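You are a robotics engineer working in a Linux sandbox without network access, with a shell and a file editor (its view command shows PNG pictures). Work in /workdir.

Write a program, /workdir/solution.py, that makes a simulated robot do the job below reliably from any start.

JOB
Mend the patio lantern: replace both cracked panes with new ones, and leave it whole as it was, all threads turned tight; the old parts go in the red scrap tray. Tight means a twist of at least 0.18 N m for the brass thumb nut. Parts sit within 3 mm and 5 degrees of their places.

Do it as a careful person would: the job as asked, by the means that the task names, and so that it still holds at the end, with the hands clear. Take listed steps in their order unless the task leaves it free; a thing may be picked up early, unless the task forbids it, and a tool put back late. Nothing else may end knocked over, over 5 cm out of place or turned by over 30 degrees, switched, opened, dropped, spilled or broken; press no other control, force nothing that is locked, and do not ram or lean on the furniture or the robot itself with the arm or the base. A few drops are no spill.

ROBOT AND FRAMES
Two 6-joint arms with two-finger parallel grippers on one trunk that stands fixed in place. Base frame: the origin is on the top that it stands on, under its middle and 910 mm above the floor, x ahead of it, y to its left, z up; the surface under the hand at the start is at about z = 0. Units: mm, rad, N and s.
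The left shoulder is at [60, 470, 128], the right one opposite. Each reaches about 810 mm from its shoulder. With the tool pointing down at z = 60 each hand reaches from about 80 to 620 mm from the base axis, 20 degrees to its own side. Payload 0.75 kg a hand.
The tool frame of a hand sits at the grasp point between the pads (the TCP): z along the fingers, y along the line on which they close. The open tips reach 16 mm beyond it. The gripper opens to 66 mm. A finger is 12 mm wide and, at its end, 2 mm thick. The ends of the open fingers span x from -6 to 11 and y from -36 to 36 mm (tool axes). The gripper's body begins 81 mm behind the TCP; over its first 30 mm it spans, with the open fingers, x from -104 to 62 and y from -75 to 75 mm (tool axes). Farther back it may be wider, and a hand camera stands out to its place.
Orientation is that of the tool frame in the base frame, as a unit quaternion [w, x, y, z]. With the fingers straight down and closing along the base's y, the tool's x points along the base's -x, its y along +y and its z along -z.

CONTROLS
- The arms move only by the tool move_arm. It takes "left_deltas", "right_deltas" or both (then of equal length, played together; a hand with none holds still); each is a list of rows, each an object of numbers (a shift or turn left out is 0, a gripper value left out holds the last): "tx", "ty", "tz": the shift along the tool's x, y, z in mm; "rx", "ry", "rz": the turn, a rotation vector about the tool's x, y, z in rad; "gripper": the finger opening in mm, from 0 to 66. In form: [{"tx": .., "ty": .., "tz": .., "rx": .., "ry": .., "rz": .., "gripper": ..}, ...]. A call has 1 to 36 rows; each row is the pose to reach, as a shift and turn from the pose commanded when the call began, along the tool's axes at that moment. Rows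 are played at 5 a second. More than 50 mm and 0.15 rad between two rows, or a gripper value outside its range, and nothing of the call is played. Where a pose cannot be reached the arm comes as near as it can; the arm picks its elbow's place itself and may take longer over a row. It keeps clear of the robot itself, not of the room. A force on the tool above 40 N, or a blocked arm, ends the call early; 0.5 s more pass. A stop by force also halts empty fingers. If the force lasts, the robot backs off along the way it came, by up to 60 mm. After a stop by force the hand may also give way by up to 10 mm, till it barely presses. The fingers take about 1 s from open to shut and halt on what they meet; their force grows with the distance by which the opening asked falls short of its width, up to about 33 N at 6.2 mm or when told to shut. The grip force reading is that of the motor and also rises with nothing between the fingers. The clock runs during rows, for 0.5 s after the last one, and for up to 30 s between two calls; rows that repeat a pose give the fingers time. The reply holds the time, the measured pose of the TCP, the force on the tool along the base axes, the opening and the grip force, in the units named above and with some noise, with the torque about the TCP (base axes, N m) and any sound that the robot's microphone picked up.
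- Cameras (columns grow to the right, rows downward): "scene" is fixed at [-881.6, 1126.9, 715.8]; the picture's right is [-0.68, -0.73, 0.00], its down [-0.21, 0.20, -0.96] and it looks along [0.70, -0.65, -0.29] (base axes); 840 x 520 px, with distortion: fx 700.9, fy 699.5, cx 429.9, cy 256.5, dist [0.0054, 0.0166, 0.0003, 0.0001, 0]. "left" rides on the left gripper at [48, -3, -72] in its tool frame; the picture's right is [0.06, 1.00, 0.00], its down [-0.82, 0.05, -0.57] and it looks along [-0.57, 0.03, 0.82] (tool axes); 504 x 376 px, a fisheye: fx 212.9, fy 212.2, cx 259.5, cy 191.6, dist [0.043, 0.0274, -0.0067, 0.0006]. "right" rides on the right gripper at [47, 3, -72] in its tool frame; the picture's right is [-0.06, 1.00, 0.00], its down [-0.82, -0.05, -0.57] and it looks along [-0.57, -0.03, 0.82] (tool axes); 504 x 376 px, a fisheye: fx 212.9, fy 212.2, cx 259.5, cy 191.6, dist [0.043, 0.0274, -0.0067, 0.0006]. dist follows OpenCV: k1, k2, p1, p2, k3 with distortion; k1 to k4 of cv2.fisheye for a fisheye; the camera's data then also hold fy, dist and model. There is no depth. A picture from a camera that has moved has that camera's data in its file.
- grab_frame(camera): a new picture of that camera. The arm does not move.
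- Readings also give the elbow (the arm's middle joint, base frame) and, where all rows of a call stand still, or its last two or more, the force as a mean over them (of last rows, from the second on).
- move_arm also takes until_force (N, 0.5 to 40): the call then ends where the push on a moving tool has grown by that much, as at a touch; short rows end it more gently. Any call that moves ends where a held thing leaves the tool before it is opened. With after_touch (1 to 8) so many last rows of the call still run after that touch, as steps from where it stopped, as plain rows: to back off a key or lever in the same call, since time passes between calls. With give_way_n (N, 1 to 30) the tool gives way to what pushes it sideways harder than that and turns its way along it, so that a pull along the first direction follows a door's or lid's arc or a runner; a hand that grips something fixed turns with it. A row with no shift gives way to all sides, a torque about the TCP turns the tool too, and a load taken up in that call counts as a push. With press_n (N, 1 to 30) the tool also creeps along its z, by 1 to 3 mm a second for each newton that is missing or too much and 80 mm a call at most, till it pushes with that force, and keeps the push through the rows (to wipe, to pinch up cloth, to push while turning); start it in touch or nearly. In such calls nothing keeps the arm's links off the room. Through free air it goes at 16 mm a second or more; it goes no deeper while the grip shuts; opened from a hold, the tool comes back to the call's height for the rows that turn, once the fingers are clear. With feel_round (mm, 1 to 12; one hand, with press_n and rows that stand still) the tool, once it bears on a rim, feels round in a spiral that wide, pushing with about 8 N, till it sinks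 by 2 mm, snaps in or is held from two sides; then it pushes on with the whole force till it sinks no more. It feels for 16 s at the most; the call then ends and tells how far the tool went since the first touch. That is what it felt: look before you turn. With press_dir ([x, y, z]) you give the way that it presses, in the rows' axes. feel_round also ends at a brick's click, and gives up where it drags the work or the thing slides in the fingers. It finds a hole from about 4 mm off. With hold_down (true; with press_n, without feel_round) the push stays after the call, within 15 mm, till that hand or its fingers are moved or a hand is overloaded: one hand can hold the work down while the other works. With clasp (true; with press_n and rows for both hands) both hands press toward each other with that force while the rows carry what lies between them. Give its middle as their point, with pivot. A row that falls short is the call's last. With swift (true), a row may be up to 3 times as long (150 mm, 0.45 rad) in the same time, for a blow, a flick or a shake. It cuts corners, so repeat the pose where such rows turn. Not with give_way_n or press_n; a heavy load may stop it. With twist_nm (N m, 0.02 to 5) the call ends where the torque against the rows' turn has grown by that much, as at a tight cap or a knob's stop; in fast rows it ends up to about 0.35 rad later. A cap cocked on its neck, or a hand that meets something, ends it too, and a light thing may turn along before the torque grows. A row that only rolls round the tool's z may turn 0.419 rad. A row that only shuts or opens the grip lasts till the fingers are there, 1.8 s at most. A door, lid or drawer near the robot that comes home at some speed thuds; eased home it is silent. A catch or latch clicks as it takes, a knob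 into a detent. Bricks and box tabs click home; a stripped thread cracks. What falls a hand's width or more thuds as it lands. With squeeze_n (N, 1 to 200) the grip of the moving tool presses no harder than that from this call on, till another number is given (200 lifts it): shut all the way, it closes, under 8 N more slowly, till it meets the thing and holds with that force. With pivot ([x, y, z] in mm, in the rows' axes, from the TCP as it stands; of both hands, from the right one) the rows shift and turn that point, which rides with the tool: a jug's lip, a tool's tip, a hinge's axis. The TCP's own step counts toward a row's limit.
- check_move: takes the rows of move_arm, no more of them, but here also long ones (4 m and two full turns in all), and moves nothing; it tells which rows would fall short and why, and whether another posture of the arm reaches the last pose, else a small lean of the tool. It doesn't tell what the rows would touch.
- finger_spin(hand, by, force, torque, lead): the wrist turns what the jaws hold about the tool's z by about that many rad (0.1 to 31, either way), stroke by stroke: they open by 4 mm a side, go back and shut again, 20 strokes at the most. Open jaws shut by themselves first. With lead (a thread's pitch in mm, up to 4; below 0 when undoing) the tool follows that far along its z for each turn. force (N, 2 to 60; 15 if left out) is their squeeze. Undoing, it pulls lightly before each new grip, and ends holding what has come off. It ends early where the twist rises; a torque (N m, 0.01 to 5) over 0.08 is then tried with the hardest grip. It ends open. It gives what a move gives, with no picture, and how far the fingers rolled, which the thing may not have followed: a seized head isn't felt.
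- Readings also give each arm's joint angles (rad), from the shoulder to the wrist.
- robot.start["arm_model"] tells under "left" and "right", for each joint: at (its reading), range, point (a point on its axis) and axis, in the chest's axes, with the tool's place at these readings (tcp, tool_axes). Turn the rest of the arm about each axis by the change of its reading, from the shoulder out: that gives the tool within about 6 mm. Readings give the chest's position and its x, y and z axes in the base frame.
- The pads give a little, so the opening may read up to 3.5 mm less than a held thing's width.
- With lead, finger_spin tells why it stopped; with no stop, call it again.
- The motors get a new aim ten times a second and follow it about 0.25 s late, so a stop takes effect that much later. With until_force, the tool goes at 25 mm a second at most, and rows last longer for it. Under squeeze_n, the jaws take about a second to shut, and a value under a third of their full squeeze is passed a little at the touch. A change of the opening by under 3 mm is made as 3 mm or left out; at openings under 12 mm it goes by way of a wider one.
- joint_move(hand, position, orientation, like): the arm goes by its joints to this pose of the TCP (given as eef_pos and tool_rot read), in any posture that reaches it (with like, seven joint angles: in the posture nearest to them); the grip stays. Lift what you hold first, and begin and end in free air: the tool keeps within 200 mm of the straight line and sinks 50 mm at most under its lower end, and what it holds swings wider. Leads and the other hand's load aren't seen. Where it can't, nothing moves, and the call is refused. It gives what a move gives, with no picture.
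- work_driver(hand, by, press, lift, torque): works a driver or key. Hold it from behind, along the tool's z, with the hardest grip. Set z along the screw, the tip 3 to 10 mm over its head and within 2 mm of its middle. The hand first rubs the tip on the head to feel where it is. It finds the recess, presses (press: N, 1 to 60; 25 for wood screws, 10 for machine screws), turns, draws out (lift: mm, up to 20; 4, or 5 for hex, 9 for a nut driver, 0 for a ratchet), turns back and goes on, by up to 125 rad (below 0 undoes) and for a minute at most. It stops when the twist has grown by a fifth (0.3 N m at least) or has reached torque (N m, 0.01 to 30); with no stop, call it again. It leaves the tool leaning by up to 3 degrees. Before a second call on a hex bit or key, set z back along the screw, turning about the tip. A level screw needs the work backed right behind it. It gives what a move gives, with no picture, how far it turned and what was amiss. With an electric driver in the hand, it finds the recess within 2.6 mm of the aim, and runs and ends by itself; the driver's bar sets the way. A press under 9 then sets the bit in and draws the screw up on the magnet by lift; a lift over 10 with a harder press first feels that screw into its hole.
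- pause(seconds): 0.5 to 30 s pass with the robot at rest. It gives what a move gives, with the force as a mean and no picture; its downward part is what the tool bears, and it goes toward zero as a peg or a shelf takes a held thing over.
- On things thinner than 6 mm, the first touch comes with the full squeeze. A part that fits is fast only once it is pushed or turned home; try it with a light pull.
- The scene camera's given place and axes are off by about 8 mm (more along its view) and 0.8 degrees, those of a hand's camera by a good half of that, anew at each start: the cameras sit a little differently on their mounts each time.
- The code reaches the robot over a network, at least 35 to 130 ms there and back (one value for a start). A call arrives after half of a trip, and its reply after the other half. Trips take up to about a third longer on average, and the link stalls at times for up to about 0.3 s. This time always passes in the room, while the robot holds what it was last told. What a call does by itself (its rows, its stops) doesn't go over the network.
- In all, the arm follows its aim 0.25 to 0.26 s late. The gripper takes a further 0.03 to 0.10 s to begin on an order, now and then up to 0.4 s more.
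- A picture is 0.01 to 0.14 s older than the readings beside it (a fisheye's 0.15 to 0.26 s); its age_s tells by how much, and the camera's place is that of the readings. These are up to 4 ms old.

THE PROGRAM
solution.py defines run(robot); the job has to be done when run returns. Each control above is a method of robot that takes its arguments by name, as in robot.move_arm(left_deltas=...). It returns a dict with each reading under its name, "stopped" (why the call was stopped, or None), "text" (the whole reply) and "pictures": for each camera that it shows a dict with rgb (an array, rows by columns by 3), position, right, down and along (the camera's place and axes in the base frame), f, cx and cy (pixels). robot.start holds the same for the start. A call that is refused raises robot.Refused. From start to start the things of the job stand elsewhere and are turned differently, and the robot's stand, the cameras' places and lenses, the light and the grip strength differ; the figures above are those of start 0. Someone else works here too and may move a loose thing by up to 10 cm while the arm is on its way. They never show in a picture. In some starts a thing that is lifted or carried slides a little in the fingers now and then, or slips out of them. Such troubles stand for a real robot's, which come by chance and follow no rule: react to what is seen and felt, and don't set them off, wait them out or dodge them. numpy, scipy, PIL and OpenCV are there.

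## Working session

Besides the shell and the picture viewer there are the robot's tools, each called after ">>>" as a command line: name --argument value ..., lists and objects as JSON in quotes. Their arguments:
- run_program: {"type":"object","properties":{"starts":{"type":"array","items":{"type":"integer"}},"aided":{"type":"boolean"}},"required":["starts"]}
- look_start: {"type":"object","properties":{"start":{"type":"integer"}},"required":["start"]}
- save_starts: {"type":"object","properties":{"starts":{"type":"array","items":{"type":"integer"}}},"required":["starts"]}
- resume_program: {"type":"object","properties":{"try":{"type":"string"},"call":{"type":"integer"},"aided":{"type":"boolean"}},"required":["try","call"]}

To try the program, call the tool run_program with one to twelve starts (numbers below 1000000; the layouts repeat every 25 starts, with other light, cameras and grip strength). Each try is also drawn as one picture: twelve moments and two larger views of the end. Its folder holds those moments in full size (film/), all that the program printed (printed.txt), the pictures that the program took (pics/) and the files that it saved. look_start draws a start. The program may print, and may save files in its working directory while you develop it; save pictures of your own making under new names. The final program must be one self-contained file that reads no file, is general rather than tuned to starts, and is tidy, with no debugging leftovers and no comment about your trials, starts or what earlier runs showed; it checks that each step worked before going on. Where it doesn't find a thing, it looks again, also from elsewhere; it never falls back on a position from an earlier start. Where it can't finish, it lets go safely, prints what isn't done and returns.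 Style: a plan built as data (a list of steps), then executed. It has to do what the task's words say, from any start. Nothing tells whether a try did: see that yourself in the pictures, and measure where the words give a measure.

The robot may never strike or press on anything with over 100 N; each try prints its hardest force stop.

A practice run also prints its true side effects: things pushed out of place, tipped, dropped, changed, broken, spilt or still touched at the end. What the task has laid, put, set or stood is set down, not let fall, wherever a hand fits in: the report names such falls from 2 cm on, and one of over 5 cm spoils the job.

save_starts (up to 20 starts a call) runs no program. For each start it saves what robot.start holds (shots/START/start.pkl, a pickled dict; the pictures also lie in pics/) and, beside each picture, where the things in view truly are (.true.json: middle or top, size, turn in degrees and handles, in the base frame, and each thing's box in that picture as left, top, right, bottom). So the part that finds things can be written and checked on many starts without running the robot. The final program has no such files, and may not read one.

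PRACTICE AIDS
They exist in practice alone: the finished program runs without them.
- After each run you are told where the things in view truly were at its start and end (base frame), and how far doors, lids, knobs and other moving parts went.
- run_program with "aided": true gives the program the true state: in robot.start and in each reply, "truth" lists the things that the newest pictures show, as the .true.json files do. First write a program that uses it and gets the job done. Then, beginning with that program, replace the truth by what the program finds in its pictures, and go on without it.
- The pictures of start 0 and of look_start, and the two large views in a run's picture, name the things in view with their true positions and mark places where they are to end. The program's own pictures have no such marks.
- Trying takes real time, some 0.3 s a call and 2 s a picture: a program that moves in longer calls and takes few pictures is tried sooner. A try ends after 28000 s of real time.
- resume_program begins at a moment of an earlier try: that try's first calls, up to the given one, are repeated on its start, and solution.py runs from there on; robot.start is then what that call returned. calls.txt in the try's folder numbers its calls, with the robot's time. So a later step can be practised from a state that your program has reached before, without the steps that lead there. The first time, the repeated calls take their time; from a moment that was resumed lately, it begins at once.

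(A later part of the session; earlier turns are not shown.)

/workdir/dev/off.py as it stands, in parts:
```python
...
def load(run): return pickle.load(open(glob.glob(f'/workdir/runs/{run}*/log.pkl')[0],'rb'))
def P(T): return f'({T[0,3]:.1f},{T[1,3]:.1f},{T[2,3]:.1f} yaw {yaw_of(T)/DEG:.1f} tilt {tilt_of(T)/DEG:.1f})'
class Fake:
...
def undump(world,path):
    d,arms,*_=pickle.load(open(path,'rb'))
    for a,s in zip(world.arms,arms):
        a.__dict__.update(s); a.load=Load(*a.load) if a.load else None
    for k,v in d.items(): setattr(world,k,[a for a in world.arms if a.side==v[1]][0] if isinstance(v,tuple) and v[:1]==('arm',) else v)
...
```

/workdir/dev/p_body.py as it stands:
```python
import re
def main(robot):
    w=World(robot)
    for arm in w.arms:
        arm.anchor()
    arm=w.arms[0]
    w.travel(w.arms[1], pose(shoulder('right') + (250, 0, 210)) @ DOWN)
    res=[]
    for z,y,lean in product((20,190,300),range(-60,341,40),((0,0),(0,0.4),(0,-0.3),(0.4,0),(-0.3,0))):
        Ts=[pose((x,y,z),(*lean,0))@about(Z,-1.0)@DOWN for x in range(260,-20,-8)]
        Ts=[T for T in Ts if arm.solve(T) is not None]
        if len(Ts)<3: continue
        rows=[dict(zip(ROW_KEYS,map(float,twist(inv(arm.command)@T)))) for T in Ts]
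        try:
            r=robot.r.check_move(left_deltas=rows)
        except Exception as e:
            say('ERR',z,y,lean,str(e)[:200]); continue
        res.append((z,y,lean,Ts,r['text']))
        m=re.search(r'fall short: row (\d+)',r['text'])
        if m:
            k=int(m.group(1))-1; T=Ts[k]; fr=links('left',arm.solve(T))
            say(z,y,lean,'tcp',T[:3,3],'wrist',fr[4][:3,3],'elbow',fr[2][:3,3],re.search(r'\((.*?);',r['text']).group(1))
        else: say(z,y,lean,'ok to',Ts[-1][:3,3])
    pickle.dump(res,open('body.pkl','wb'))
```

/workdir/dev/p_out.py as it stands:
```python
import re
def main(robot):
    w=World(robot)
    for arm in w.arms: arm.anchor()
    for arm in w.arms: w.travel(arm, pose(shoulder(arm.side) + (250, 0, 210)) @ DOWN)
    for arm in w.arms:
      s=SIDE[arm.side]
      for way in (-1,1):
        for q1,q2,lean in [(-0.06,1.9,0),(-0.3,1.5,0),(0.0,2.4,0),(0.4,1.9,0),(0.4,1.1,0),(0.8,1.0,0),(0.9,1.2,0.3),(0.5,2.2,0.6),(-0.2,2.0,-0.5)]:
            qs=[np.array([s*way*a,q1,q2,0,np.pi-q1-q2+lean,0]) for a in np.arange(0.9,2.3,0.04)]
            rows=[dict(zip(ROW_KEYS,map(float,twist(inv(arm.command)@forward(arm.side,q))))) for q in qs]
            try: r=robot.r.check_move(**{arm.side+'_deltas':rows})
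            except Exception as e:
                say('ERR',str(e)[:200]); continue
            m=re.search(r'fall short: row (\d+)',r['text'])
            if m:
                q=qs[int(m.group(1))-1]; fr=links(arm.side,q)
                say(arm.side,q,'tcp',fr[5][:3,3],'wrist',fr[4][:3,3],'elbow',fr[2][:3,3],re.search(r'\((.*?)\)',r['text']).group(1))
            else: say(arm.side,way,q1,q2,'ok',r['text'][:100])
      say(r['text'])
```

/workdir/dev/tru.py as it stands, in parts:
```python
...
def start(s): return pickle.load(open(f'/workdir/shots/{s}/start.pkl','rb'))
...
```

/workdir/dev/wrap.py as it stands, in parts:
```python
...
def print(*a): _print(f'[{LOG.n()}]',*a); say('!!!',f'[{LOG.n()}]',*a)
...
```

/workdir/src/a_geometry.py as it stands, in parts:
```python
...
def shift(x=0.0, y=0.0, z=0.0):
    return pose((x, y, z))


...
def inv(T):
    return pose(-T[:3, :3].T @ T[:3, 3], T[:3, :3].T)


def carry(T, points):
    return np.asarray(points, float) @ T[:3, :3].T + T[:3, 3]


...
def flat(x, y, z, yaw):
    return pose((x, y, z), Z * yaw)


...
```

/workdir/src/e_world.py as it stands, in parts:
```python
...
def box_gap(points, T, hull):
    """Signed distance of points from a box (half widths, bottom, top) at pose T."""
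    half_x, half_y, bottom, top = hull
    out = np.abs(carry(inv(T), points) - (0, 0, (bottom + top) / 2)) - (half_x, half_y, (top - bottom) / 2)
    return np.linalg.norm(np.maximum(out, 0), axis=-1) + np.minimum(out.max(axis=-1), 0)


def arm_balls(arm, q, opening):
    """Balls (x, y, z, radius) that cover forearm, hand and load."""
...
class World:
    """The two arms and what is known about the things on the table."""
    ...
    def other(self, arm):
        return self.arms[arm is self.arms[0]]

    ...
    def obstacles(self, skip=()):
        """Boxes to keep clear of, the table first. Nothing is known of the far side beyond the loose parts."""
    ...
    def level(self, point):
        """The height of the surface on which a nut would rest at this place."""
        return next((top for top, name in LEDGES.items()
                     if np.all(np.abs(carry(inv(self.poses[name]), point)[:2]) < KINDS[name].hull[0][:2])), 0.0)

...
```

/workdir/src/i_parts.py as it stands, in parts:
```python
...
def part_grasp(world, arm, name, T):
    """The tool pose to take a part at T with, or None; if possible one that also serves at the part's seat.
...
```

```bash
cd /workdir && grep -l "check_move" dev/*.py; grep -rl "check_move" runs/*/solution.py | head; grep -rn -i "joint 1\|limit\|fall short\|falls short" runs/00*/printed.txt runs/01*/printed.txt | cut -c1-330 | head -20; cat dev/wrap.py dev/off.py; sed -n 1,116p src/c_models.py
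```

```text
dev/exp2.py
dev/exp7.py
dev/p_body.py
dev/p_out.py
runs/005_start1/solution.py
runs/006_start18/solution.py
runs/006_start7/solution.py
runs/011_start2/solution.py
runs/028_start1/solution.py
runs/029_start1/solution.py
runs/045_start72/solution.py

# ======================================================================= development wrapper
import pickle, time, traceback
np.set_printoptions(precision=2,suppress=True,linewidth=200)
OUT=open('out.txt','w',buffering=1)
_print=print
def say(*a): _print(*a,file=OUT)
def print(*a): _print(f'[{LOG.n()}]',*a); say('!!!',f'[{LOG.n()}]',*a)
class Log:
    def __init__(s,robot): s.r=robot; s.calls=[]; s.start=robot.start; s.Refused=robot.Refused; s.calls.append(('start',{},robot.start)); s.t=robot.start.get('t',0); s.base=0
    def __getattr__(s,n):
        def f(**k):
            r=getattr(s.r,n)(**k); s.calls.append((n,k,r)); s.t=r.get('t',s.t)
            extra=[l for l in r['text'].split('\n') if not l.startswith(('t:','left_','right_','chest','left joints','right joints','taken','stops so far'))]
            if extra: say('   #',s.n(),n,extra)
            return r
        return f
    def n(s): return len(s.calls)-1+s.base
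    def save(s): pickle.dump(s.calls,open('log.pkl','wb'))
LOG=None
def trace(name,show,owner=None):
    g=globals(); f=getattr(owner,name) if owner else g[name]
    def w(*a,**k):
        t=time.process_time(); r=f(*a,**k)
        m=show(r,*a,**k)
        if m is not None: say(f'[{LOG.n()} t{LOG.t:.0f}] {name}',m,f'({time.process_time()-t:.1f}s)' if time.process_time()-t>1 else '')
        return r
    if owner: setattr(owner,name,w)
    else: g[name]=w
def P(T): return f'({T[0,3]:.1f},{T[1,3]:.1f},{T[2,3]:.1f} yaw {yaw_of(T)/DEG:.1f} tilt {tilt_of(T)/DEG:.1f})'
def TW(T): return twist(T)*[1,1,1,57.3,57.3,57.3]
def FT(a): return f"F {a.reading('contact_force')} o {a.opening}"
def TRUTH(names):
    r=LOG.calls[-1][2]
    return ' '.join(f"<{t['name']} {t['centre']} {t['yaw']} {t['tilt']}>" for t in r.get('truth',[]) if 'centre' in t and any(t['name'].endswith(n) for n in names))
TN={'lantern':['patio lantern'],'block':['block'],'tray':['tray'],'roof':['roof'],'frame':['frame'],'first nut':['nut'],'second nut':['nut']}
trace('recognise',lambda r,w,v,n,*a,**k:f'{v.arm.side} {n} '+('NONE' if r is None else f'{P(v.pose@r.pose)} q {r.quality:.2f} n {r.count} ')+TRUTH(TN[n]))
trace('fit_mount',lambda r,s,v:f'{s} {TW(inv(MOUNT[s])@r)}')
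trace('crack_signs',lambda r,*a:f'{np.array(r)}')
trace('plan_walk',lambda r,*a:str(None if r is None else [(int(np.sign(i[0])),int(np.sign(i[1])),round(i[2]/DEG)) for i in r]))
trace('pivot',lambda r,w,c,an:f'{c} {an/DEG:.0f} -> {P(w.poses["lantern"])}')
trace('approach',lambda r,w,a,n,*x,**k:f'{a.side} {n} at {P(r@DOWN)} err {TW(inv(r)@a.tool)} q {a.joints}')
trace('seize',lambda r,a,n,T:f'{a.side} {n} {FT(a)}')
trace('measure_load',lambda r,w,v:f'{r} {v.load.name} in hand {TW(v.arm.load.pose@DOWN)}')
trace('match_nut',lambda r,v,at,l:None if r[0]<0.7 else f'{v.arm.side} d {np.linalg.norm(at-v.pose[:3,3]):.0f} s {r[0]:.2f} {P(r[1])} mid {carry(r[1],Z*8.5)} '+TRUTH(['nut']))
trace('free_place',lambda r,w,a:f'{a.side} {a.load.name} {P(r@a.load.pose)} lean {lean_of(r)/DEG:.0f}')
trace('descend',lambda r,a,l,p=(0,0,0),*x,**k:f'{r} z {carry(l,p)[2]:.1f} miss {carry(a.tool,p)-carry(l,p)} bear {a.bearing:.1f} {FT(a)}')
trace('touch_down',lambda r,a,T,*x:f'{(a.tool-T)[2,3]:.1f} at {P(a.tool@a.load.pose)}')
trace('jiggle',lambda r,a,p,m:f'{len(m)} -> {carry(a.tool,p)} bear {a.bearing:.1f}',Arm)
trace('felt_place',lambda r,T,t:f'{(r-T)[:2,3]} grip {(t[0]-T)[:2,3]} end {(t[1]-T)[:2,3]}')
trace('comes_free',lambda r,a:f'{r} {a.bearing:.1f}')
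trace('pane_ends',lambda r,*a:f'{r[0]:.1f} {r[1]:.1f}')
trace('resisting_twist',lambda r,a:f'{r:.2f} q5 {a.joints[5]:.2f}')
trace('panes_in_tray',lambda r,*a:f'{r}')
trace('measure_pane',lambda r,w,a:f'{r}')
def dump(world,path):
    d={k:v for k,v in world.__dict__.items() if k not in('robot','arms','sightings')}
    d={k:(('arm',v.side) if isinstance(v,Arm) else v) for k,v in d.items()}
    arms=[{k:(tuple(v) if isinstance(v,Load) else v) for k,v in a.__dict__.items() if k not in('robot','view')} for a in world.arms]
    for a in arms: a['reply']={k:v for k,v in a['reply'].items() if k!='pictures'}
    pickle.dump((d,arms,LOG.n()),open(path,'wb'))
def undump(world,path):
    d,arms,n=pickle.load(open(path,'rb'))
    for a,s in zip(world.arms,arms):
        a.__dict__.update(s); a.load=Load(*a.load) if a.load else None
    for k,v in d.items(): setattr(world,k,[a for a in world.arms if a.side==v[1]][0] if isinstance(v,tuple) and v[:1]==('arm',) else v)
    LOG.base=n
def steps(robot,first=0,last=99,source=None):
    w=World(robot)
    if source: undump(w,f'/workdir/runs/{source}/step{first}.pkl')
    for i,step in list(enumerate(PLAN))[first:last+1]:
        dump(w,f'step{i}.pkl'); say(f'=== STEP {i} call {LOG.n()} t {LOG.t:.0f}: {step.words}')
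        if not perform(w,step): print('GAVE UP at',i); return w
        if i==0: say('misfit',calibrate(w),[a.offsets/DEG for a in w.arms],{n:P(T) for n,T in w.poses.items()})
        if i==1: say('cracked',w.cracked)
    dump(w,f'step{i+1}.pkl'); say(f'=== END call {LOG.n()} t {LOG.t:.0f}')
    return w
def run(robot):
    global LOG
    LOG=Log(robot)
    try: main(LOG)
    except Exception: say(traceback.format_exc()); print('FAILED',traceback.format_exc()[-120:])
    finally: LOG.save()
"offline harness: all of src + helpers"
import glob,pickle,sys,time
for f in sorted(glob.glob('/workdir/src/[a-z]_*.py')): exec(compile(open(f).read(),f,'exec'))
np.set_printoptions(precision=2,suppress=True,linewidth=190)
def load(run): return pickle.load(open(glob.glob(f'/workdir/runs/{run}*/log.pkl')[0],'rb'))
def P(T): return f'({T[0,3]:.1f},{T[1,3]:.1f},{T[2,3]:.1f} yaw {yaw_of(T)/DEG:.1f} tilt {tilt_of(T)/DEG:.1f})'
class Fake:
    def __init__(s,start): s.start=start
def undump(world,path):
    d,arms,*_=pickle.load(open(path,'rb'))
    for a,s in zip(world.arms,arms):
        a.__dict__.update(s); a.load=Load(*a.load) if a.load else None
    for k,v in d.items(): setattr(world,k,[a for a in world.arms if a.side==v[1]][0] if isinstance(v,tuple) and v[:1]==('arm',) else v)
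def world_of(run,name='survey.pkl',log=None):
    C=load(log or run); w=World(Fake(C[0][2])); undump(w,glob.glob(f'/workdir/runs/{run}*/{name}')[0]); return w,C
def views_of(w,C):
    last=None
    for i,(n,k,r) in enumerate(C):
        if 'left_eef_pos' in r: last=r
        if n=='grab_frame' and k['camera']!='scene':
            a=w.arms[k['camera']=='right']; keep=a.reply; a.reply=last
            v=View(r['pictures'][k['camera']]); v.arm,v.joints,v.opening,v.pose,v.tool,v.call=a,a.joints,a.opening,a.tool@a.mount,a.tool,i
            a.reply=keep; v.load=None; yield v
def draw(view,outs=(),scale=3,crop=None,extra=(),text=None):
    im=np.clip(view.rgb[...,::-1]*190,0,255).astype(np.uint8)
    im=cv2.resize(im,None,fx=scale,fy=scale,interpolation=cv2.INTER_CUBIC)
    Q=lambda p:tuple(int(v) for v in np.round(((p+0.5)*scale-0.5)*16))
    for o,T in outs:
        e=o.misfit(T)
        for p,r in zip(view.project(carry(T,o.points)),e):
            cv2.circle(im,Q(p),20,(0,255,0) if abs(r)<0.5 else (0,255,255) if abs(r)<1 else (0,0,255),-1,cv2.LINE_AA,4)
    for p in extra: cv2.circle(im,Q(p),20,(255,0,255),-1,cv2.LINE_AA,4)
    if crop: im=im[int(crop[1]*scale):int(crop[3]*scale),int(crop[0]*scale):int(crop[2]*scale)].copy()
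    if text: cv2.putText(im,str(text),(4,16),0,0.55,(0,255,255),2)
    return im
def grid(ims,cols,out='/workdir/dev/m.png'):
    ims=list(ims)
    while len(ims)%cols: ims.append(ims[0]*0)
    cv2.imwrite(out,np.vstack([np.hstack(ims[i:i+cols]) for i in range(0,len(ims),cols)]))


# ----------------------------------------------------------------------- models

STUD, STUD_TIP, POST_TOP = 52.5, 170.0, 143.0
PANE_HALF, PANE_HEIGHT, PANE_FLOOR = 46.5, 113.0, 28.0
SLOT_FLOOR, TRAY_FLOOR = 8.0, 4.0
WHEEL, NUT_RIMS = 11.5, ((6.5, 0), (12.6, 6), (12.6, 17))
CORNERS = np.array([(1, 1), (-1, 1), (-1, -1), (1, -1)])

# Where each part belongs in the lantern; a pane's frame is at the middle of its lower edge, with x along it.
SEATS = {"frame": shift(z=143), "roof": shift(z=153),
         "first nut": shift(STUD, STUD, 157), "second nut": shift(-STUD, -STUD, 157)}
WINDOWS = [about(Z, k * np.pi / 2) @ shift(0, -50, PANE_FLOOR) for k in range(4)]
SLOTS = [shift(0, y, SLOT_FLOOR) for y in (-25, 25)]


def body_solids(at):
    solids = [Box("blue", at + (-70, -70, 0), at + (70, 70, 28), 2), Drum("wax", at, 21.05, 28, 73)]
    for x, y in CORNERS:
        post = at + (50 * x, 50 * y, 0)
        solids += [Box("blue", post + (-7, -7, 28), post + (7, 7, POST_TOP), traced=False),
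                   Drum("brass", at + (STUD * x, STUD * y, 0), 2.92, POST_TOP, 168.7 if x == y else 149)]
    return solids


def frame_solids(at):
    bars = [((-64, -64), (64, -42)), ((-64, 42), (64, 64)), ((-64, -42), (-42, 42)), ((42, -42), (64, 42))]
    return [Box("copper", at + (*low, 0), at + (*high, 10)) for low, high in bars]


def roof_solids(at):
    return [Box("blue", at + (-74, -74, 0), at + (74, 74, 4)), Drum("blue", at, 17, 4, 57, traced=False)]


def nut_solids(at):
    return [Drum("brass", at, 12.55, 16.7, 16.8), Drum("brass", at, 12.5, 6, 16.7, traced=False),
            Drum("brass", at, 6.5, 0, 6, traced=False),
            Drum("hole", at, 3.2, 16.8, 16.9), Drum("hole", at, 3.2, -0.1, 0, traced=False)]


def nut_lie(tilt):
    """A nut that touches a level surface at this tilt, with the middle of its wheel over the origin."""
    depth = max(radius * abs(np.sin(tilt)) + (WHEEL - z) * np.cos(tilt) for radius, z in NUT_RIMS)
    return shift(z=depth) @ about(Y, tilt) @ shift(z=-WHEEL)


def pane_solids(at):
    return [Box("glass", at + (-PANE_HALF, -1.5, 0), at + (PANE_HALF, 1.5, PANE_HEIGHT))]


def tray_solids(at):
    return [Box("red", at + (-120, -85, 0), at + (120, 85, 30))]


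def block_solids(at):
    return [Box("wood", at + (-60, -55, 0), at + (60, 55, 34))]


# colour and height are those of the patch that gives a thing away; period is the turn that leaves it the same.
Kind = namedtuple("Kind", "solids colour height width period hull")
NUT = Kind(nut_solids, "nut", 11, 21, 0, [(12.6, 12.6, 6, 17), (6.5, 6.5, 0, 6)])
KINDS = {"lantern": Kind(body_solids, "blue", 110, 150, np.pi, [(70, 70, 0, 28), (57, 57, 28, 170)]),
         "frame": Kind(frame_solids, "copper", 8, 100, np.pi / 2, [(64, 64, 0, 10)]),
         "roof": Kind(roof_solids, "blue", 10, 148, np.pi / 2,
                      [(74, 74, 0, 4), (39, 16, 4, 20), (30, 30, 4, 20), (16, 39, 4, 20), (17, 17, 20, 72)]),
         "first nut": NUT, "second nut": NUT,
         "pane": Kind(pane_solids, "glass", 2, 100, np.pi, [(PANE_HALF, 1.5, 0, PANE_HEIGHT)]),
         "tray": Kind(tray_solids, "red", 18, 200, np.pi, [(120, 85, 0, 30)]),
         "block": Kind(block_solids, "wood", 25, 115, np.pi, [(60, 55, 0, 34), (47, 31, 34, 121)])}

# A loose nut stands upright or upside down, rests on collar and wheel, or lies on its rim.
NUT_LIES = [nut_lie(0), nut_lie(np.pi)] + [about(Z, yaw * DEG) @ nut_lie(tilt * DEG)
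                                           for tilt, yaw in product((45, 90), range(0, 360, 10))]

# Grasps are poses of the tool in a part's frame; widths bound what the fingers read on it; weight is in N;
# rise is how far it is lifted off the table, and room how far it is kept from other things on its way.
Part = namedtuple("Part", "grasps opening widths weight rise room")
QUARTERS = [about(Z, k * np.pi / 2) for k in range(4)]
NUT_PART = Part([flat(0, 0, 18.5, k * np.pi / 4) @ DOWN for k in range(8)], 38, (13, 28), 0.6, 24, 15)
PANE_GRASP = shift(11.5, 0, 99) @ about(X, np.pi)
PARTS = {"roof": Part([turn @ flat(0, 0, 43, np.pi / 4) @ DOWN for turn in QUARTERS], 60, (27, 36), 3.0, 48, 25),
         "frame": Part([turn @ flat(53, 0, 15.5, way * np.pi / 2) @ DOWN for turn in QUARTERS for way in (1, -1)],
                       40, (16, 25), 2.0, 48, 25),
         "first nut": NUT_PART, "second nut": NUT_PART,
         "pane": Part([PANE_GRASP], 24, (0.7, 3.1), 0.7, 40, 25)}

MOUNT = {"left": pose((47.5, -2.97, -71.55), (-0.4908, -0.4614, 1.4590)),
         "right": pose((47.4, 2.97, -71.40), (-0.4687, -0.4980, 1.5733))}
FINGER_LINES = [((8.68, 2.85, 12.29), (16.47, 19.69, -26.26), (1, 1, 0.3), 14),
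                ((6.51, 0.02, 14.45), (0.0, -0.06, 14.21), (0, -1, 1), 5),
                ((-2.64, 0.29, 10.99), (-19.16, 4.92, -34.98), (-1, -1, 0), 16)]


def finger_edges(view, T, opening):
    parts = []
    for first, last, out, count in FINGER_LINES:
        for mirror in np.array([[1, -1, 1], [1, 1, 1]]):
            points = (np.linspace(first, last, count) + Y * opening / 2) * mirror
            parts.append((points, np.tile(unit(points[-1] - points[0]), (count, 1)),
                          np.tile(unit(out) * mirror, (count, 1))))
    points, tangents, outward = (np.concatenate(a) for a in zip(*parts))
    return Edges(view, T, points, tangents, outward, ["black"] * len(points))


def fit_mount(side, views):
    """The camera's pose in the tool frame, from pictures of the fingers at several openings."""
    def tool_in_camera(x):
        return inv(MOUNT[side] @ untwist(x))

    x = np.zeros(6)
    for reach in (30, 20, 12, 6, 3, 2):
        found = [finger_edges(view, tool_in_camera(x), view.opening).measure(reach) for view in views]
        x, _ = robust_solve(lambda x: np.concatenate([edges.misfit(tool_in_camera(x)) for edges in found]), x,
                            np.array([5, 5, 5, 0.006, 0.006, 0.006]), max(reach / 5, 0.3), max(reach / 5, 0.6))
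    return inv(tool_in_camera(x))
```

```bash
cd /workdir && cat dev/exp7.py | head -40; cat runs/011_start2/printed.txt | cut -c1-260 | head -30; ls runs/011_start2; echo; cat runs/005_start1/printed.txt | cut -c1-260 | head -20
```

```text
def rows_of(T0,Ts): return [dict(zip(("tx","ty","tz","rx","ry","rz"),map(float,twist(inv(T0)@T)))) for T in Ts]
def main(robot):
    for side in SIDE:
        a=Arm(robot,side); sg=-SIDE[side]
        for z in (20,60,120,170,250):
            for r in (80,100,140,170,200):
                T=tool_at((r*np.cos(.35),sg*r*np.sin(.35),z),-sg*1.3)
                mid=tool_at((300,sg*150,max(z,200)),-sg*0.9)
                rep=robot.r.check_move(**{side+'_deltas':rows_of(a.command,[mid,T])})
                say(side,z,r,np.round(backward(side,T)[0],2),rep['text'][:300].replace('\n',' | '))
calls.txt
film
film.png
log.pkl
out.txt
pics
printed.txt
solution.py
```

```bash
cd /workdir && cut -c1-300 runs/011_start2/out.txt | head -28; grep -n "check_move" -B6 -A4 dev/p_body.py dev/p_out.py | cut -c1-200 | head -60
```

```text
left 20 80 -1.54 left hand would fall short: row 2 (row 2: the arm would meet the robot's body; short by 110.0 mm and 0.157 rad; no clear posture reaches the last pose from here)
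left 20 100 -1.49 left hand would fall short: row 2 (row 2: the arm would meet the robot's body; short by 88.0 mm and 0.122 rad; no clear posture reaches the last pose from here; it does with the tool turned by [-0.14, 0.506, -0.017] rad about the base axes)
left 20 140 -1.4 left hand would fall short: row 2 (row 2: the arm would meet the robot's body; short by 38.0 mm and 0.052 rad; no clear posture reaches the last pose from here; it does with the tool turned by [-0.07, 0.244, 0.0] rad about the base axes)
left 20 170 -1.33 every row is in reach
left 20 200 -1.26 every row is in reach
left 60 80 -1.54 left hand would fall short: row 2 (row 2: the arm would meet the robot's body; short by 103.0 mm and 0.14 rad; no clear posture reaches the last pose from here; it does with the tool turned by [-0.14, 0.506, -0.017] rad about the base axes)
left 60 100 -1.49 left hand would fall short: row 2 (row 2: the arm would meet the robot's body; short by 81.0 mm and 0.122 rad; no clear posture reaches the last pose from here; it does with the tool turned by [-0.14, 0.506, -0.017] rad about the base axes)
left 60 140 -1.4 left hand would fall short: row 2 (row 2: the arm would meet the robot's body; short by 36.0 mm and 0.052 rad; no clear posture reaches the last pose from here; it does with the tool turned by [-0.07, 0.244, 0.0] rad about the base axes)
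left 60 170 -1.33 every row is in reach
left 60 200 -1.26 every row is in reach
left 120 80 -1.54 left hand would fall short: row 2 (row 2: the arm would meet the robot's body; short by 96.0 mm and 0.157 rad; no clear posture reaches the last pose from here; it does with the tool turned by [-0.14, 0.506, -0.017] rad about the base axes)
left 120 100 -1.49 left hand would fall short: row 2 (row 2: the arm would meet the robot's body; short by 76.0 mm and 0.122 rad; no clear posture reaches the last pose from here; it does with the tool turned by [-0.14, 0.506, -0.017] rad about the base axes)
left 120 140 -1.4 left hand would fall short: row 2 (row 2: the arm would meet the robot's body; short by 31.0 mm and 0.052 rad; no clear posture reaches the last pose from here; it does with the tool turned by [-0.07, 0.244, 0.0] rad about the base axes)
left 120 170 -1.33 every row is in reach
left 120 200 -1.26 every row is in reach
left 170 80 -1.54 left hand would fall short: row 2 (row 2: the arm would meet the robot's body; short by 92.0 mm and 0.157 rad; no clear posture reaches the last pose from here; it does with the tool turned by [-0.14, 0.506, -0.017] rad about the base axes)
left 170 100 -1.49 left hand would fall short: row 2 (row 2: the arm would meet the robot's body; short by 72.0 mm and 0.122 rad; no clear posture reaches the last pose from here; it does with the tool turned by [-0.14, 0.506, -0.017] rad about the base axes)
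left 170 140 -1.4 left hand would fall short: row 2 (row 2: the arm would meet the robot's body; short by 30.0 mm and 0.07 rad; no clear posture reaches the last pose from here; it does with the tool turned by [-0.07, 0.244, 0.0] rad about the base axes)
left 170 170 -1.33 every row is in reach
left 170 200 -1.26 every row is in reach
left 250 80 -1.54 left hand would fall short: row 2 (row 2: the arm would meet the robot's body; short by 92.0 mm and 0.157 rad; no clear posture reaches the last pose from here; it does with the tool turned by [-0.14, 0.506, -0.017] rad about the base axes)
left 250 100 -1.49 left hand would fall short: row 2 (row 2: the arm would meet the robot's body; short by 72.0 mm and 0.122 rad; no clear posture reaches the last pose from here; it does with the tool turned by [-0.14, 0.506, -0.017] rad about the base axes)
left 250 140 -1.4 left hand would fall short: row 2 (row 2: the arm would meet the robot's body; short by 31.0 mm and 0.07 rad; no clear posture reaches the last pose from here; it does with the tool turned by [-0.07, 0.244, 0.0] rad about the base axes)
left 250 170 -1.33 every row is in reach
left 250 200 -1.26 every row is in reach
right 20 80 1.54 right hand would fall short: row 2 (row 2: the arm would meet the robot's body; short by 110.0 mm and 0.157 rad; no clear posture reaches the last pose from here)
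right 20 100 1.49 right hand would fall short: row 2 (row 2: the arm would meet the robot's body; short by 88.0 mm and 0.122 rad; no clear posture reaches the last pose from here; it does with the tool turned by [-0.262, 0.454, 0.0] rad about the base axes)
right 20 140 1.4 right hand would fall short: row 2 (row 2: the arm would meet the robot's body; short by 38.0 mm and 0.052 rad; no clear posture reaches the last pose from here; it does with the tool turned by [-0.122, 0.227, 0.0] rad about the base axes)
dev/p_body.py-9-    for z,y,lean in product((20,190,300),range(-60,341,40),((0,0),(0,0.4),(0,-0.3),(0.4,0),(-0.3,0))):
dev/p_body.py-10-        Ts=[pose((x,y,z),(*lean,0))@about(Z,-1.0)@DOWN for x in range(260,-20,-8)]
dev/p_body.py-11-        Ts=[T for T in Ts if arm.solve(T) is not None]
dev/p_body.py-12-        if len(Ts)<3: continue
dev/p_body.py-13-        rows=[dict(zip(ROW_KEYS,map(float,twist(inv(arm.command)@T)))) for T in Ts]
dev/p_body.py-14-        try:
dev/p_body.py:15:            r=robot.r.check_move(left_deltas=rows)
dev/p_body.py-16-        except Exception as e:
dev/p_body.py-17-            say('ERR',z,y,lean,str(e)[:200]); continue
dev/p_body.py-18-        res.append((z,y,lean,Ts,r['text']))
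dev/p_body.py-19-        m=re.search(r'fall short: row (\d+)',r['text'])
--
dev/p_out.py-6-    for arm in w.arms:
dev/p_out.py-7-      s=SIDE[arm.side]
dev/p_out.py-8-      for way in (-1,1):
dev/p_out.py-9-        for q1,q2,lean in [(-0.06,1.9,0),(-0.3,1.5,0),(0.0,2.4,0),(0.4,1.9,0),(0.4,1.1,0),(0.8,1.0,0),(0.9,1.2,0.3),(0.5,2.2,0.6),(-0.2,2.0,-0.5)]:
dev/p_out.py-10-            qs=[np.array([s*way*a,q1,q2,0,np.pi-q1-q2+lean,0]) for a in np.arange(0.9,2.3,0.04)]
dev/p_out.py-11-            rows=[dict(zip(ROW_KEYS,map(float,twist(inv(arm.command)@forward(arm.side,q))))) for q in qs]
dev/p_out.py:12:            try: r=robot.r.check_move(**{arm.side+'_deltas':rows})
dev/p_out.py-13-            except Exception as e:
dev/p_out.py-14-                say('ERR',str(e)[:200]); continue
dev/p_out.py-15-            m=re.search(r'fall short: row (\d+)',r['text'])
dev/p_out.py-16-            if m:
```

```bash
cd /workdir && ls runs/049_start87 runs/047_start78 | head -60 | tr '\n' ' '; grep -h "match_nut" runs/047_start78/out.txt runs/047_start85/out.txt runs/044_start72/out.txt | cut -c1-200 | head -24; for r in 035_start50 035_start54 035_start56 035_start57; do grep -h -A3 "slipped" runs/$r/out.txt | cut -c1-200 | head -4; done
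```

```text
runs/047_start78: calls.txt film film.png log.pkl out.txt pics printed.txt solution.py step0.pkl step1.pkl step10.pkl step11.pkl step12.pkl step13.pkl step14.pkl step15.pkl step16.pkl step17.pkl step18.pkl step19.pkl step2.pkl step3.pkl step4.pkl step5.pkl step6.pkl step7.pkl step8.pkl step9.pkl  runs/049_start87: calls.txt film film.png log.pkl out.txt pics printed.txt solution.py step0.pkl step1.pkl step10.pkl step11.pkl step12.pkl step13.pkl step14.pkl step15.pkl step16.pkl step17.pkl step18.pkl step19.pkl step2.pkl step3.pkl step4.pkl step5.pkl step6.pkl step7.pkl step8.pkl step9.pkl [119 t350] match_nut left d 287 s 0.83 (311.5,66.8,157.0 yaw 0.0 tilt 0.0) mid [311.48  66.77 165.5 ] <brass thumb nut [310.0, 66.0, 169.0] -3.0 90> <brass thumb nut [285.0, 197.0, 165.0] 56.0 0> 
[119 t350] match_nut left d 454 s 0.81 (366.9,77.1,0.0 yaw 0.0 tilt 0.0) mid [366.91  77.06   8.5 ] <brass thumb nut [310.0, 66.0, 169.0] -3.0 90> <brass thumb nut [285.0, 197.0, 165.0] 56.0 0> 
[122 t360] match_nut left d 152 s 0.82 (311.2,53.8,169.6 yaw 90.0 tilt 90.0) mid [311.17  62.28 169.6 ] <brass thumb nut [310.0, 66.0, 169.0] -3.0 90> <brass thumb nut [285.0, 197.0, 165.0] 56.0 0> 
[126 t372] match_nut left d 158 s 0.87 (309.7,56.8,169.6 yaw 80.0 tilt 90.0) mid [311.17  65.16 169.6 ] <brass thumb nut [310.0, 66.0, 169.0] -3.0 90> <brass thumb nut [285.0, 197.0, 165.0] 56.0 0> 
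[155 t425] match_nut left d 142 s 0.90 (241.8,706.6,4.7 yaw 30.0 tilt 45.0) mid [246.99 709.62  10.68] <brass thumb nut [239.0, 709.0, 11.0] 3.0 47> <brass thumb nut [285.0, 197.0, 165.0] 56.0 0> 
[210 t541] match_nut left d 153 s 0.95 (380.6,500.0,0.0 yaw 0.0 tilt 0.0) mid [380.56 499.97   8.5 ] <brass thumb nut [239.0, 709.0, 11.0] 3.0 47> <brass thumb nut [374.0, 501.0, 9.0] 36.0 0> 
[659 t1272] match_nut left d 160 s 0.93 (244.3,707.9,4.7 yaw 30.0 tilt 45.0) mid [249.53 710.87  10.68] <brass thumb nut [239.0, 709.0, 11.0] 3.0 47> <brass thumb nut [374.0, 501.0, 9.0] 36.0 0> 
[770 t1478] match_nut left d 153 s 0.95 (380.7,499.9,0.0 yaw 0.0 tilt 0.0) mid [380.71 499.94   8.5 ] <brass thumb nut [307.0, 50.0, 165.0] 151.0 0> <brass thumb nut [374.0, 501.0, 9.0] 36.0 0> 
[172 t396] match_nut right d 157 s 0.96 (300.3,-519.8,0.0 yaw 0.0 tilt 0.0) mid [ 300.33 -519.76    8.5 ] <brass thumb nut [165.0, -128.0, 165.0] 20.0 0> <brass thumb nut [291.0, -520.0, 9.0] -99.0 0>
[227 t512] match_nut right d 158 s 0.96 (370.1,-519.6,0.0 yaw 0.0 tilt 0.0) mid [ 370.11 -519.58    8.5 ] <brass thumb nut [361.0, -520.0, 9.0] -71.0 0> <brass thumb nut [291.0, -520.0, 9.0] -99.0 0> 
[598 t1137] match_nut right d 154 s 0.96 (300.7,-520.4,0.0 yaw 0.0 tilt 0.0) mid [ 300.65 -520.4     8.5 ] <brass thumb nut [361.0, -520.0, 9.0] -71.0 0> <brass thumb nut [291.0, -520.0, 9.0] -99.0 0>
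[613 t1163] match_nut right d 281 s 0.92 (303.4,-523.2,0.0 yaw 0.0 tilt 0.0) mid [ 303.45 -523.22    8.5 ] <brass thumb nut [361.0, -520.0, 9.0] -71.0 0> <brass thumb nut [294.0, -522.0, 9.0] -116.0 0
[616 t1167] match_nut right d 158 s 0.96 (303.7,-523.0,0.0 yaw 0.0 tilt 0.0) mid [ 303.73 -522.97    8.5 ] <brass thumb nut [361.0, -520.0, 9.0] -71.0 0> <brass thumb nut [294.0, -522.0, 9.0] -116.0 0
[637 t1195] match_nut right d 158 s 0.96 (300.4,-510.6,0.0 yaw 0.0 tilt 0.0) mid [ 300.38 -510.59    8.5 ] <brass thumb nut [361.0, -520.0, 9.0] -71.0 0> <brass thumb nut [291.0, -510.0, 9.0] -114.0 0
[640 t1199] match_nut right d 156 s 0.96 (300.2,-510.5,0.0 yaw 0.0 tilt 0.0) mid [ 300.22 -510.55    8.5 ] <brass thumb nut [361.0, -520.0, 9.0] -71.0 0> <brass thumb nut [291.0, -510.0, 9.0] -114.0 0
[736 t1369] match_nut right d 157 s 0.96 (370.4,-520.6,0.0 yaw 0.0 tilt 0.0) mid [ 370.35 -520.55    8.5 ] <brass thumb nut [361.0, -520.0, 9.0] -71.0 0> <brass thumb nut [230.0, 5.0, 165.0] -138.0 0>
[135 t312] match_nut right d 156 s 0.96 (300.7,-587.4,0.0 yaw 0.0 tilt 0.0) mid [ 300.7  -587.39    8.5 ] <brass thumb nut [254.0, -179.0, 165.0] 55.0 0> <brass thumb nut [311.0, -586.0, 9.0] -54.0 0>
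[187 t426] match_nut right d 152 s 0.96 (368.9,-587.3,0.0 yaw 0.0 tilt 0.0) mid [ 368.86 -587.33    8.5 ] <brass thumb nut [381.0, -584.0, 9.0] -24.0 0> <brass thumb nut [311.0, -586.0, 9.0] -54.0 0> 
[582 t1108] match_nut right d 147 s 0.96 (301.8,-589.7,0.0 yaw 0.0 tilt 0.0) mid [ 301.84 -589.67    8.5 ] <brass thumb nut [381.0, -584.0, 9.0] -24.0 0> <brass thumb nut [311.0, -586.0, 9.0] -54.0 0>
[606 t1159] match_nut right d 670 s 0.79 (43.3,-728.2,0.0 yaw 0.0 tilt 0.0) mid [  43.27 -728.24    8.5 ] <brass thumb nut [381.0, -584.0, 9.0] -24.0 0> <brass thumb nut [72.0, -724.0, 12.0] -123.0 90
[609 t1165] match_nut right d 637 s 0.79 (45.7,-731.6,0.0 yaw 0.0 tilt 0.0) mid [  45.74 -731.6     8.5 ] <brass thumb nut [381.0, -584.0, 9.0] -24.0 0> <brass thumb nut [72.0, -724.0, 12.0] -123.0 90
[615 t1179] match_nut right d 536 s 0.89 (46.0,-726.3,0.0 yaw 0.0 tilt 0.0) mid [  45.97 -726.35    8.5 ] <brass thumb nut [381.0, -584.0, 9.0] -24.0 0> <brass thumb nut [72.0, -724.0, 12.0] -123.0 90
!!! [154] take off the first nut: the first nut has slipped out of the fingers
[158 t364] recognise left first nut NONE<brass thumb nut [574.0, 154.0, 9.0] 25.0 180> <brass thumb nut [189.0, 15.0, 165.0] 156.0 0> 
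[161 t371] recognise left first nut NONE<brass thumb nut [574.0, 154.0, 9.0] 25.0 180> <brass thumb nut [189.0, 15.0, 165.0] 156.0 0> 
[164 t377] recognise left first nut NONE<brass thumb nut [574.0, 154.0, 9.0] 25.0 180> <brass thumb nut [189.0, 15.0, 165.0] 156.0 0> 
!!! [213] take off the second nut: the second nut has slipped out of the fingers
[217 t469] recognise right second nut NONE<brass thumb nut [1736.0, -1094.0, -898.0] -49.0 90> <brass thumb nut [346.0, -740.0, 9.0] -98.0 0> 
[220 t476] recognise right second nut NONE<brass thumb nut [1736.0, -1094.0, -898.0] -49.0 90> <brass thumb nut [346.0, -740.0, 9.0] -98.0 0> 
[223 t482] recognise right second nut NONE<brass thumb nut [1736.0, -1094.0, -898.0] -49.0 90> <brass thumb nut [346.0, -740.0, 9.0] -98.0 0> 
!!! [132] take off the first nut: the first nut has slipped out of the fingers
[136 t320] recognise right first nut NONE<brass thumb nut [385.0, -398.0, 12.0] -14.0 90> <brass thumb nut [224.0, -23.0, 165.0] 32.0 0> 
[139 t327] recognise right first nut NONE<brass thumb nut [385.0, -398.0, 12.0] -14.0 90> <brass thumb nut [224.0, -23.0, 165.0] 32.0 0> 
[142 t334] recognise right first nut NONE<brass thumb nut [385.0, -398.0, 12.0] -14.0 90> <brass thumb nut [224.0, -23.0, 165.0] 32.0 0> 
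!!! [227] take off the second nut: the second nut has slipped out of the fingers
[233 t513] recognise left second nut (348.6,678.8,3.6 yaw 59.8 tilt 0.3) q 1.00 n 27 <brass thumb nut [273.0, 680.0, 9.0] 36.0 0> <brass thumb nut [343.0, 681.0, 9.0] 36.0 0> 
[236 t517] recognise left second nut (348.5,678.2,4.7 yaw 59.8 tilt 2.1) q 1.00 n 39 <brass thumb nut [273.0, 680.0, 9.0] 36.0 0> <brass thumb nut [343.0, 681.0, 9.0] 36.0 0> 
[238 t522] approach left second nut at (348.7,678.8,23.2 yaw 59.8 tilt 2.1) err [ 0.05  0.23 -0.43  0.07  0.03  0.28] q [ 0.64  0.22  2.01 -0.02  0.96 -0.37] 
```

```bash
cd /workdir && cat > dev/t96.py <<'E'
exec(open('/workdir/dev/off.py').read())
import os
def w_of(run,step):
    s=pickle.load(open(sorted(glob.glob('/workdir/shots/*/start.pkl'))[0],'rb'))
    w=World(Fake(s)); undump(w,f'/workdir/runs/{run}/step{step}.pkl'); return w
def can(w,T):
    for arm in w.arms:
        o=w.other(arm); keep=o.reply
        if part_grasp(w,arm,'first nut',T) is not None: return True
    return False
if __name__=='__main__':
  for run in sys.argv[1:]:
    w=w_of(run,4); L=w.poses['lantern']; print(run,w.worker.side,P(L),{k:P(v) for k,v in w.poses.items() if k in('block','tray')})
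    w.other=lambda a,w=w:w.arms[a is w.arms[0]]
    real=World.gaps
    def gaps(arm,postures,opening=None,obstacles=None,w=w):
        balls=np.array([arm_balls(arm,q,arm.opening if opening is None else opening) for q in postures])
        g=[box_gap(balls[...,:3],T,h) for T,h in obstacles or w.obstacles()]
        return (np.min(g,axis=0)-balls[...,3]).min(axis=1)
    w.gaps=gaps
    rows=[]
    for x in range(0,int(L[0,3])+200,30):
        s=''
        for y in range(int(L[1,3])+240,int(L[1,3])-241,-30):
            if np.abs(carry(inv(L),(x,y,0))[:2]).max()<82: s+='L'; continue
            lv=w.level(np.array([x,y,0.]))
            T=flat(x,y,lv,0)
            if can(w,T): s+='.'; continue
            w.poses['lantern']=shift(0,0,2000)@L
            s+='w' if can(w,T) else '#'
            w.poses['lantern']=L
        print(f'{x:4d}',s)
E
(timeout 550 python dev/t96.py 049_start87 049_start89 > dev/o1.txt 2>&1 &  timeout 550 python dev/t96.py 049_start91 049_start94 > dev/o2.txt 2>&1; wait); cat dev/o1.txt dev/o2.txt
```

```text
049_start87 right (219.1,-70.8,0.2 yaw 14.8 tilt 0.0) {'block': '(228.6,-278.7,0.0 yaw 71.1 tilt 0.0)', 'tray': '(216.4,200.8,0.0 yaw 70.6 tilt 0.0)'}
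   0 #############...#
  30 ..#######ww.w...#
  60 ....wwwwwww......
  90 ###..wwwwwww....#
 120 .#.#.wwwwwwww####
 150 ..##..LLLLLww####
 180 .....wLLLLLLw####
 210 ....wwLLLLLwww###
 240 ...#wwLLLLLwww###
 270 .#..wLLLLLLww#.#.
 300 .......wLLL..w...
 330 .................
 360 .................
 390 .................
049_start89 left (224.5,67.4,1.6 yaw 52.0 tilt 0.0) {'block': '(238.1,267.2,0.0 yaw 112.7 tilt 0.0)', 'tray': '(271.2,-197.3,0.0 yaw 112.8 tilt 0.0)'}
   0 #...#############
  30 #.....ww#######..
  60 .......wwwwww....
  90 #.....wwwww......
 120 #....wwwwwww.....
 150 ####wwwLLLwww...#
 180 .###wwLLLLLw.w...
 210 ###wwLLLLLLLww...
 240 ####wLLLLLLLw....
 270 .###wwLLLLLww#...
 300 .#.#.w.LLLwww#...
 330 ........w........
 360 .................
 390 .................
 420 .................
049_start91 right (194.0,-59.0,0.1 yaw 29.1 tilt 0.0) {'block': '(198.4,-247.3,0.0 yaw 84.6 tilt 0.0)', 'tray': '(189.9,243.0,0.0 yaw 90.0 tilt 0.0)'}
   0 #############...#
  30 #########ww.....#
  60 ....wwwwwwww#...#
  90 ###..wwLwwww#####
 120 .#.wwwwLLLww#####
 150 ....wwLLLLLL####.
 180 .....wLLLLLL#####
 210 ....wLLLLLLww####
 240 .....wLLLLLww....
 270 .......LLLww.....
 300 .........L.......
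 330 .................
 360 .................
 390 .................
049_start94 right (212.9,-61.5,0.9 yaw 36.6 tilt 0.0) {'block': '(232.6,-281.1,0.0 yaw 63.0 tilt 0.0)', 'tray': '(294.6,261.0,0.0 yaw 121.4 tilt 0.0)'}
   0 ##############..#
  30 ...#######w.....#
  60 .....wwwwww......
  90 ......wwwwww....#
 120 .....wwLLwwww.#.#
 150 ....wwwLLLwwww###
 180 .....wLLLLLLw##..
 210 ....wLLLLLLLww###
 240 ....wLLLLLLww####
 270 ......LLLLLw.w###
 300 ........LL....##.
 330 .................
 360 .................
 390 .................
```

```bash
cd /workdir && grep -n "stocked\|world.cracked\|fallen\|obstacles(" src/j_panes.py; sed -n '/^def block_grasp/,/^def /p;/^def note_pane_fall/,/^def /p' src/j_panes.py; cp solution.py dev/final_v9.py
```

```text
20:    index = world.handiest(arm, options, 24, world.obstacles(("lantern",)),
31:    obstacles = world.obstacles(("block", *skip))
44:    is_old = len(world.stocked) == len(SLOTS)
45:    world.stocked |= {k for k, slot in enumerate(SLOTS) if within(world.poses["block"] @ slot, 60)}
49:            world.cracked.add(k)
58:    world.cracked.remove(window)
119:    index = world.handiest(arm, options, 66, world.obstacles(("tray",))[1:] + world.tray_rims(),
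158:    if len(world.cracked) > 2 - count:
161:        pull_pane(world, min(world.cracked))
175:    slots = sorted(world.stocked, key=lambda k: apart(world.poses["block"] @ SLOTS[k], base))
185:    world.stocked.remove(slot)
def block_grasp(world, arm, block, slot, skip=()):
    """The tool pose to take a new pane with, leaning in the pane's plane as little as the reach allows."""
    grasps = [block @ SLOTS[slot] @ way @ PANE_GRASP @ about(Y, lean * DEG)
              for way, lean in product(BOTH_WAYS, range(-45, 46, 5))]
    obstacles = world.obstacles(("block", *skip))
    obstacles += [(block, (60, 55, 0, 34)), (block @ SLOTS[1 - slot], (47, 5, 0, 113))]
    index = world.handiest(arm, [[T, shift(z=36) @ T] for T in grasps], 24, obstacles,
                           [20 * lean_of(T) for T in grasps])
    return None if index is None else grasps[index]


def note_pane_fall(world, T):
def note_pane_fall(world, T):
    """A pane has slipped from the fingers at T: if that was in a slot or in a window, it stands there now."""
    def within(place, height):
        x, y, z = carry(inv(place), T[:3, 3])
        return max(abs(x), abs(y)) < 5 and z < height

    is_old = len(world.stocked) == len(SLOTS)
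    world.stocked |= {k for k, slot in enumerate(SLOTS) if within(world.poses["block"] @ slot, 60)}
    for k in [k for k in world.empty if within(world.poses["lantern"] @ WINDOWS[k], PANE_HEIGHT + 12 * is_old)]:
        world.empty.remove(k)
        if is_old:
            world.cracked.add(k)


def pull_pane(world, window):
```

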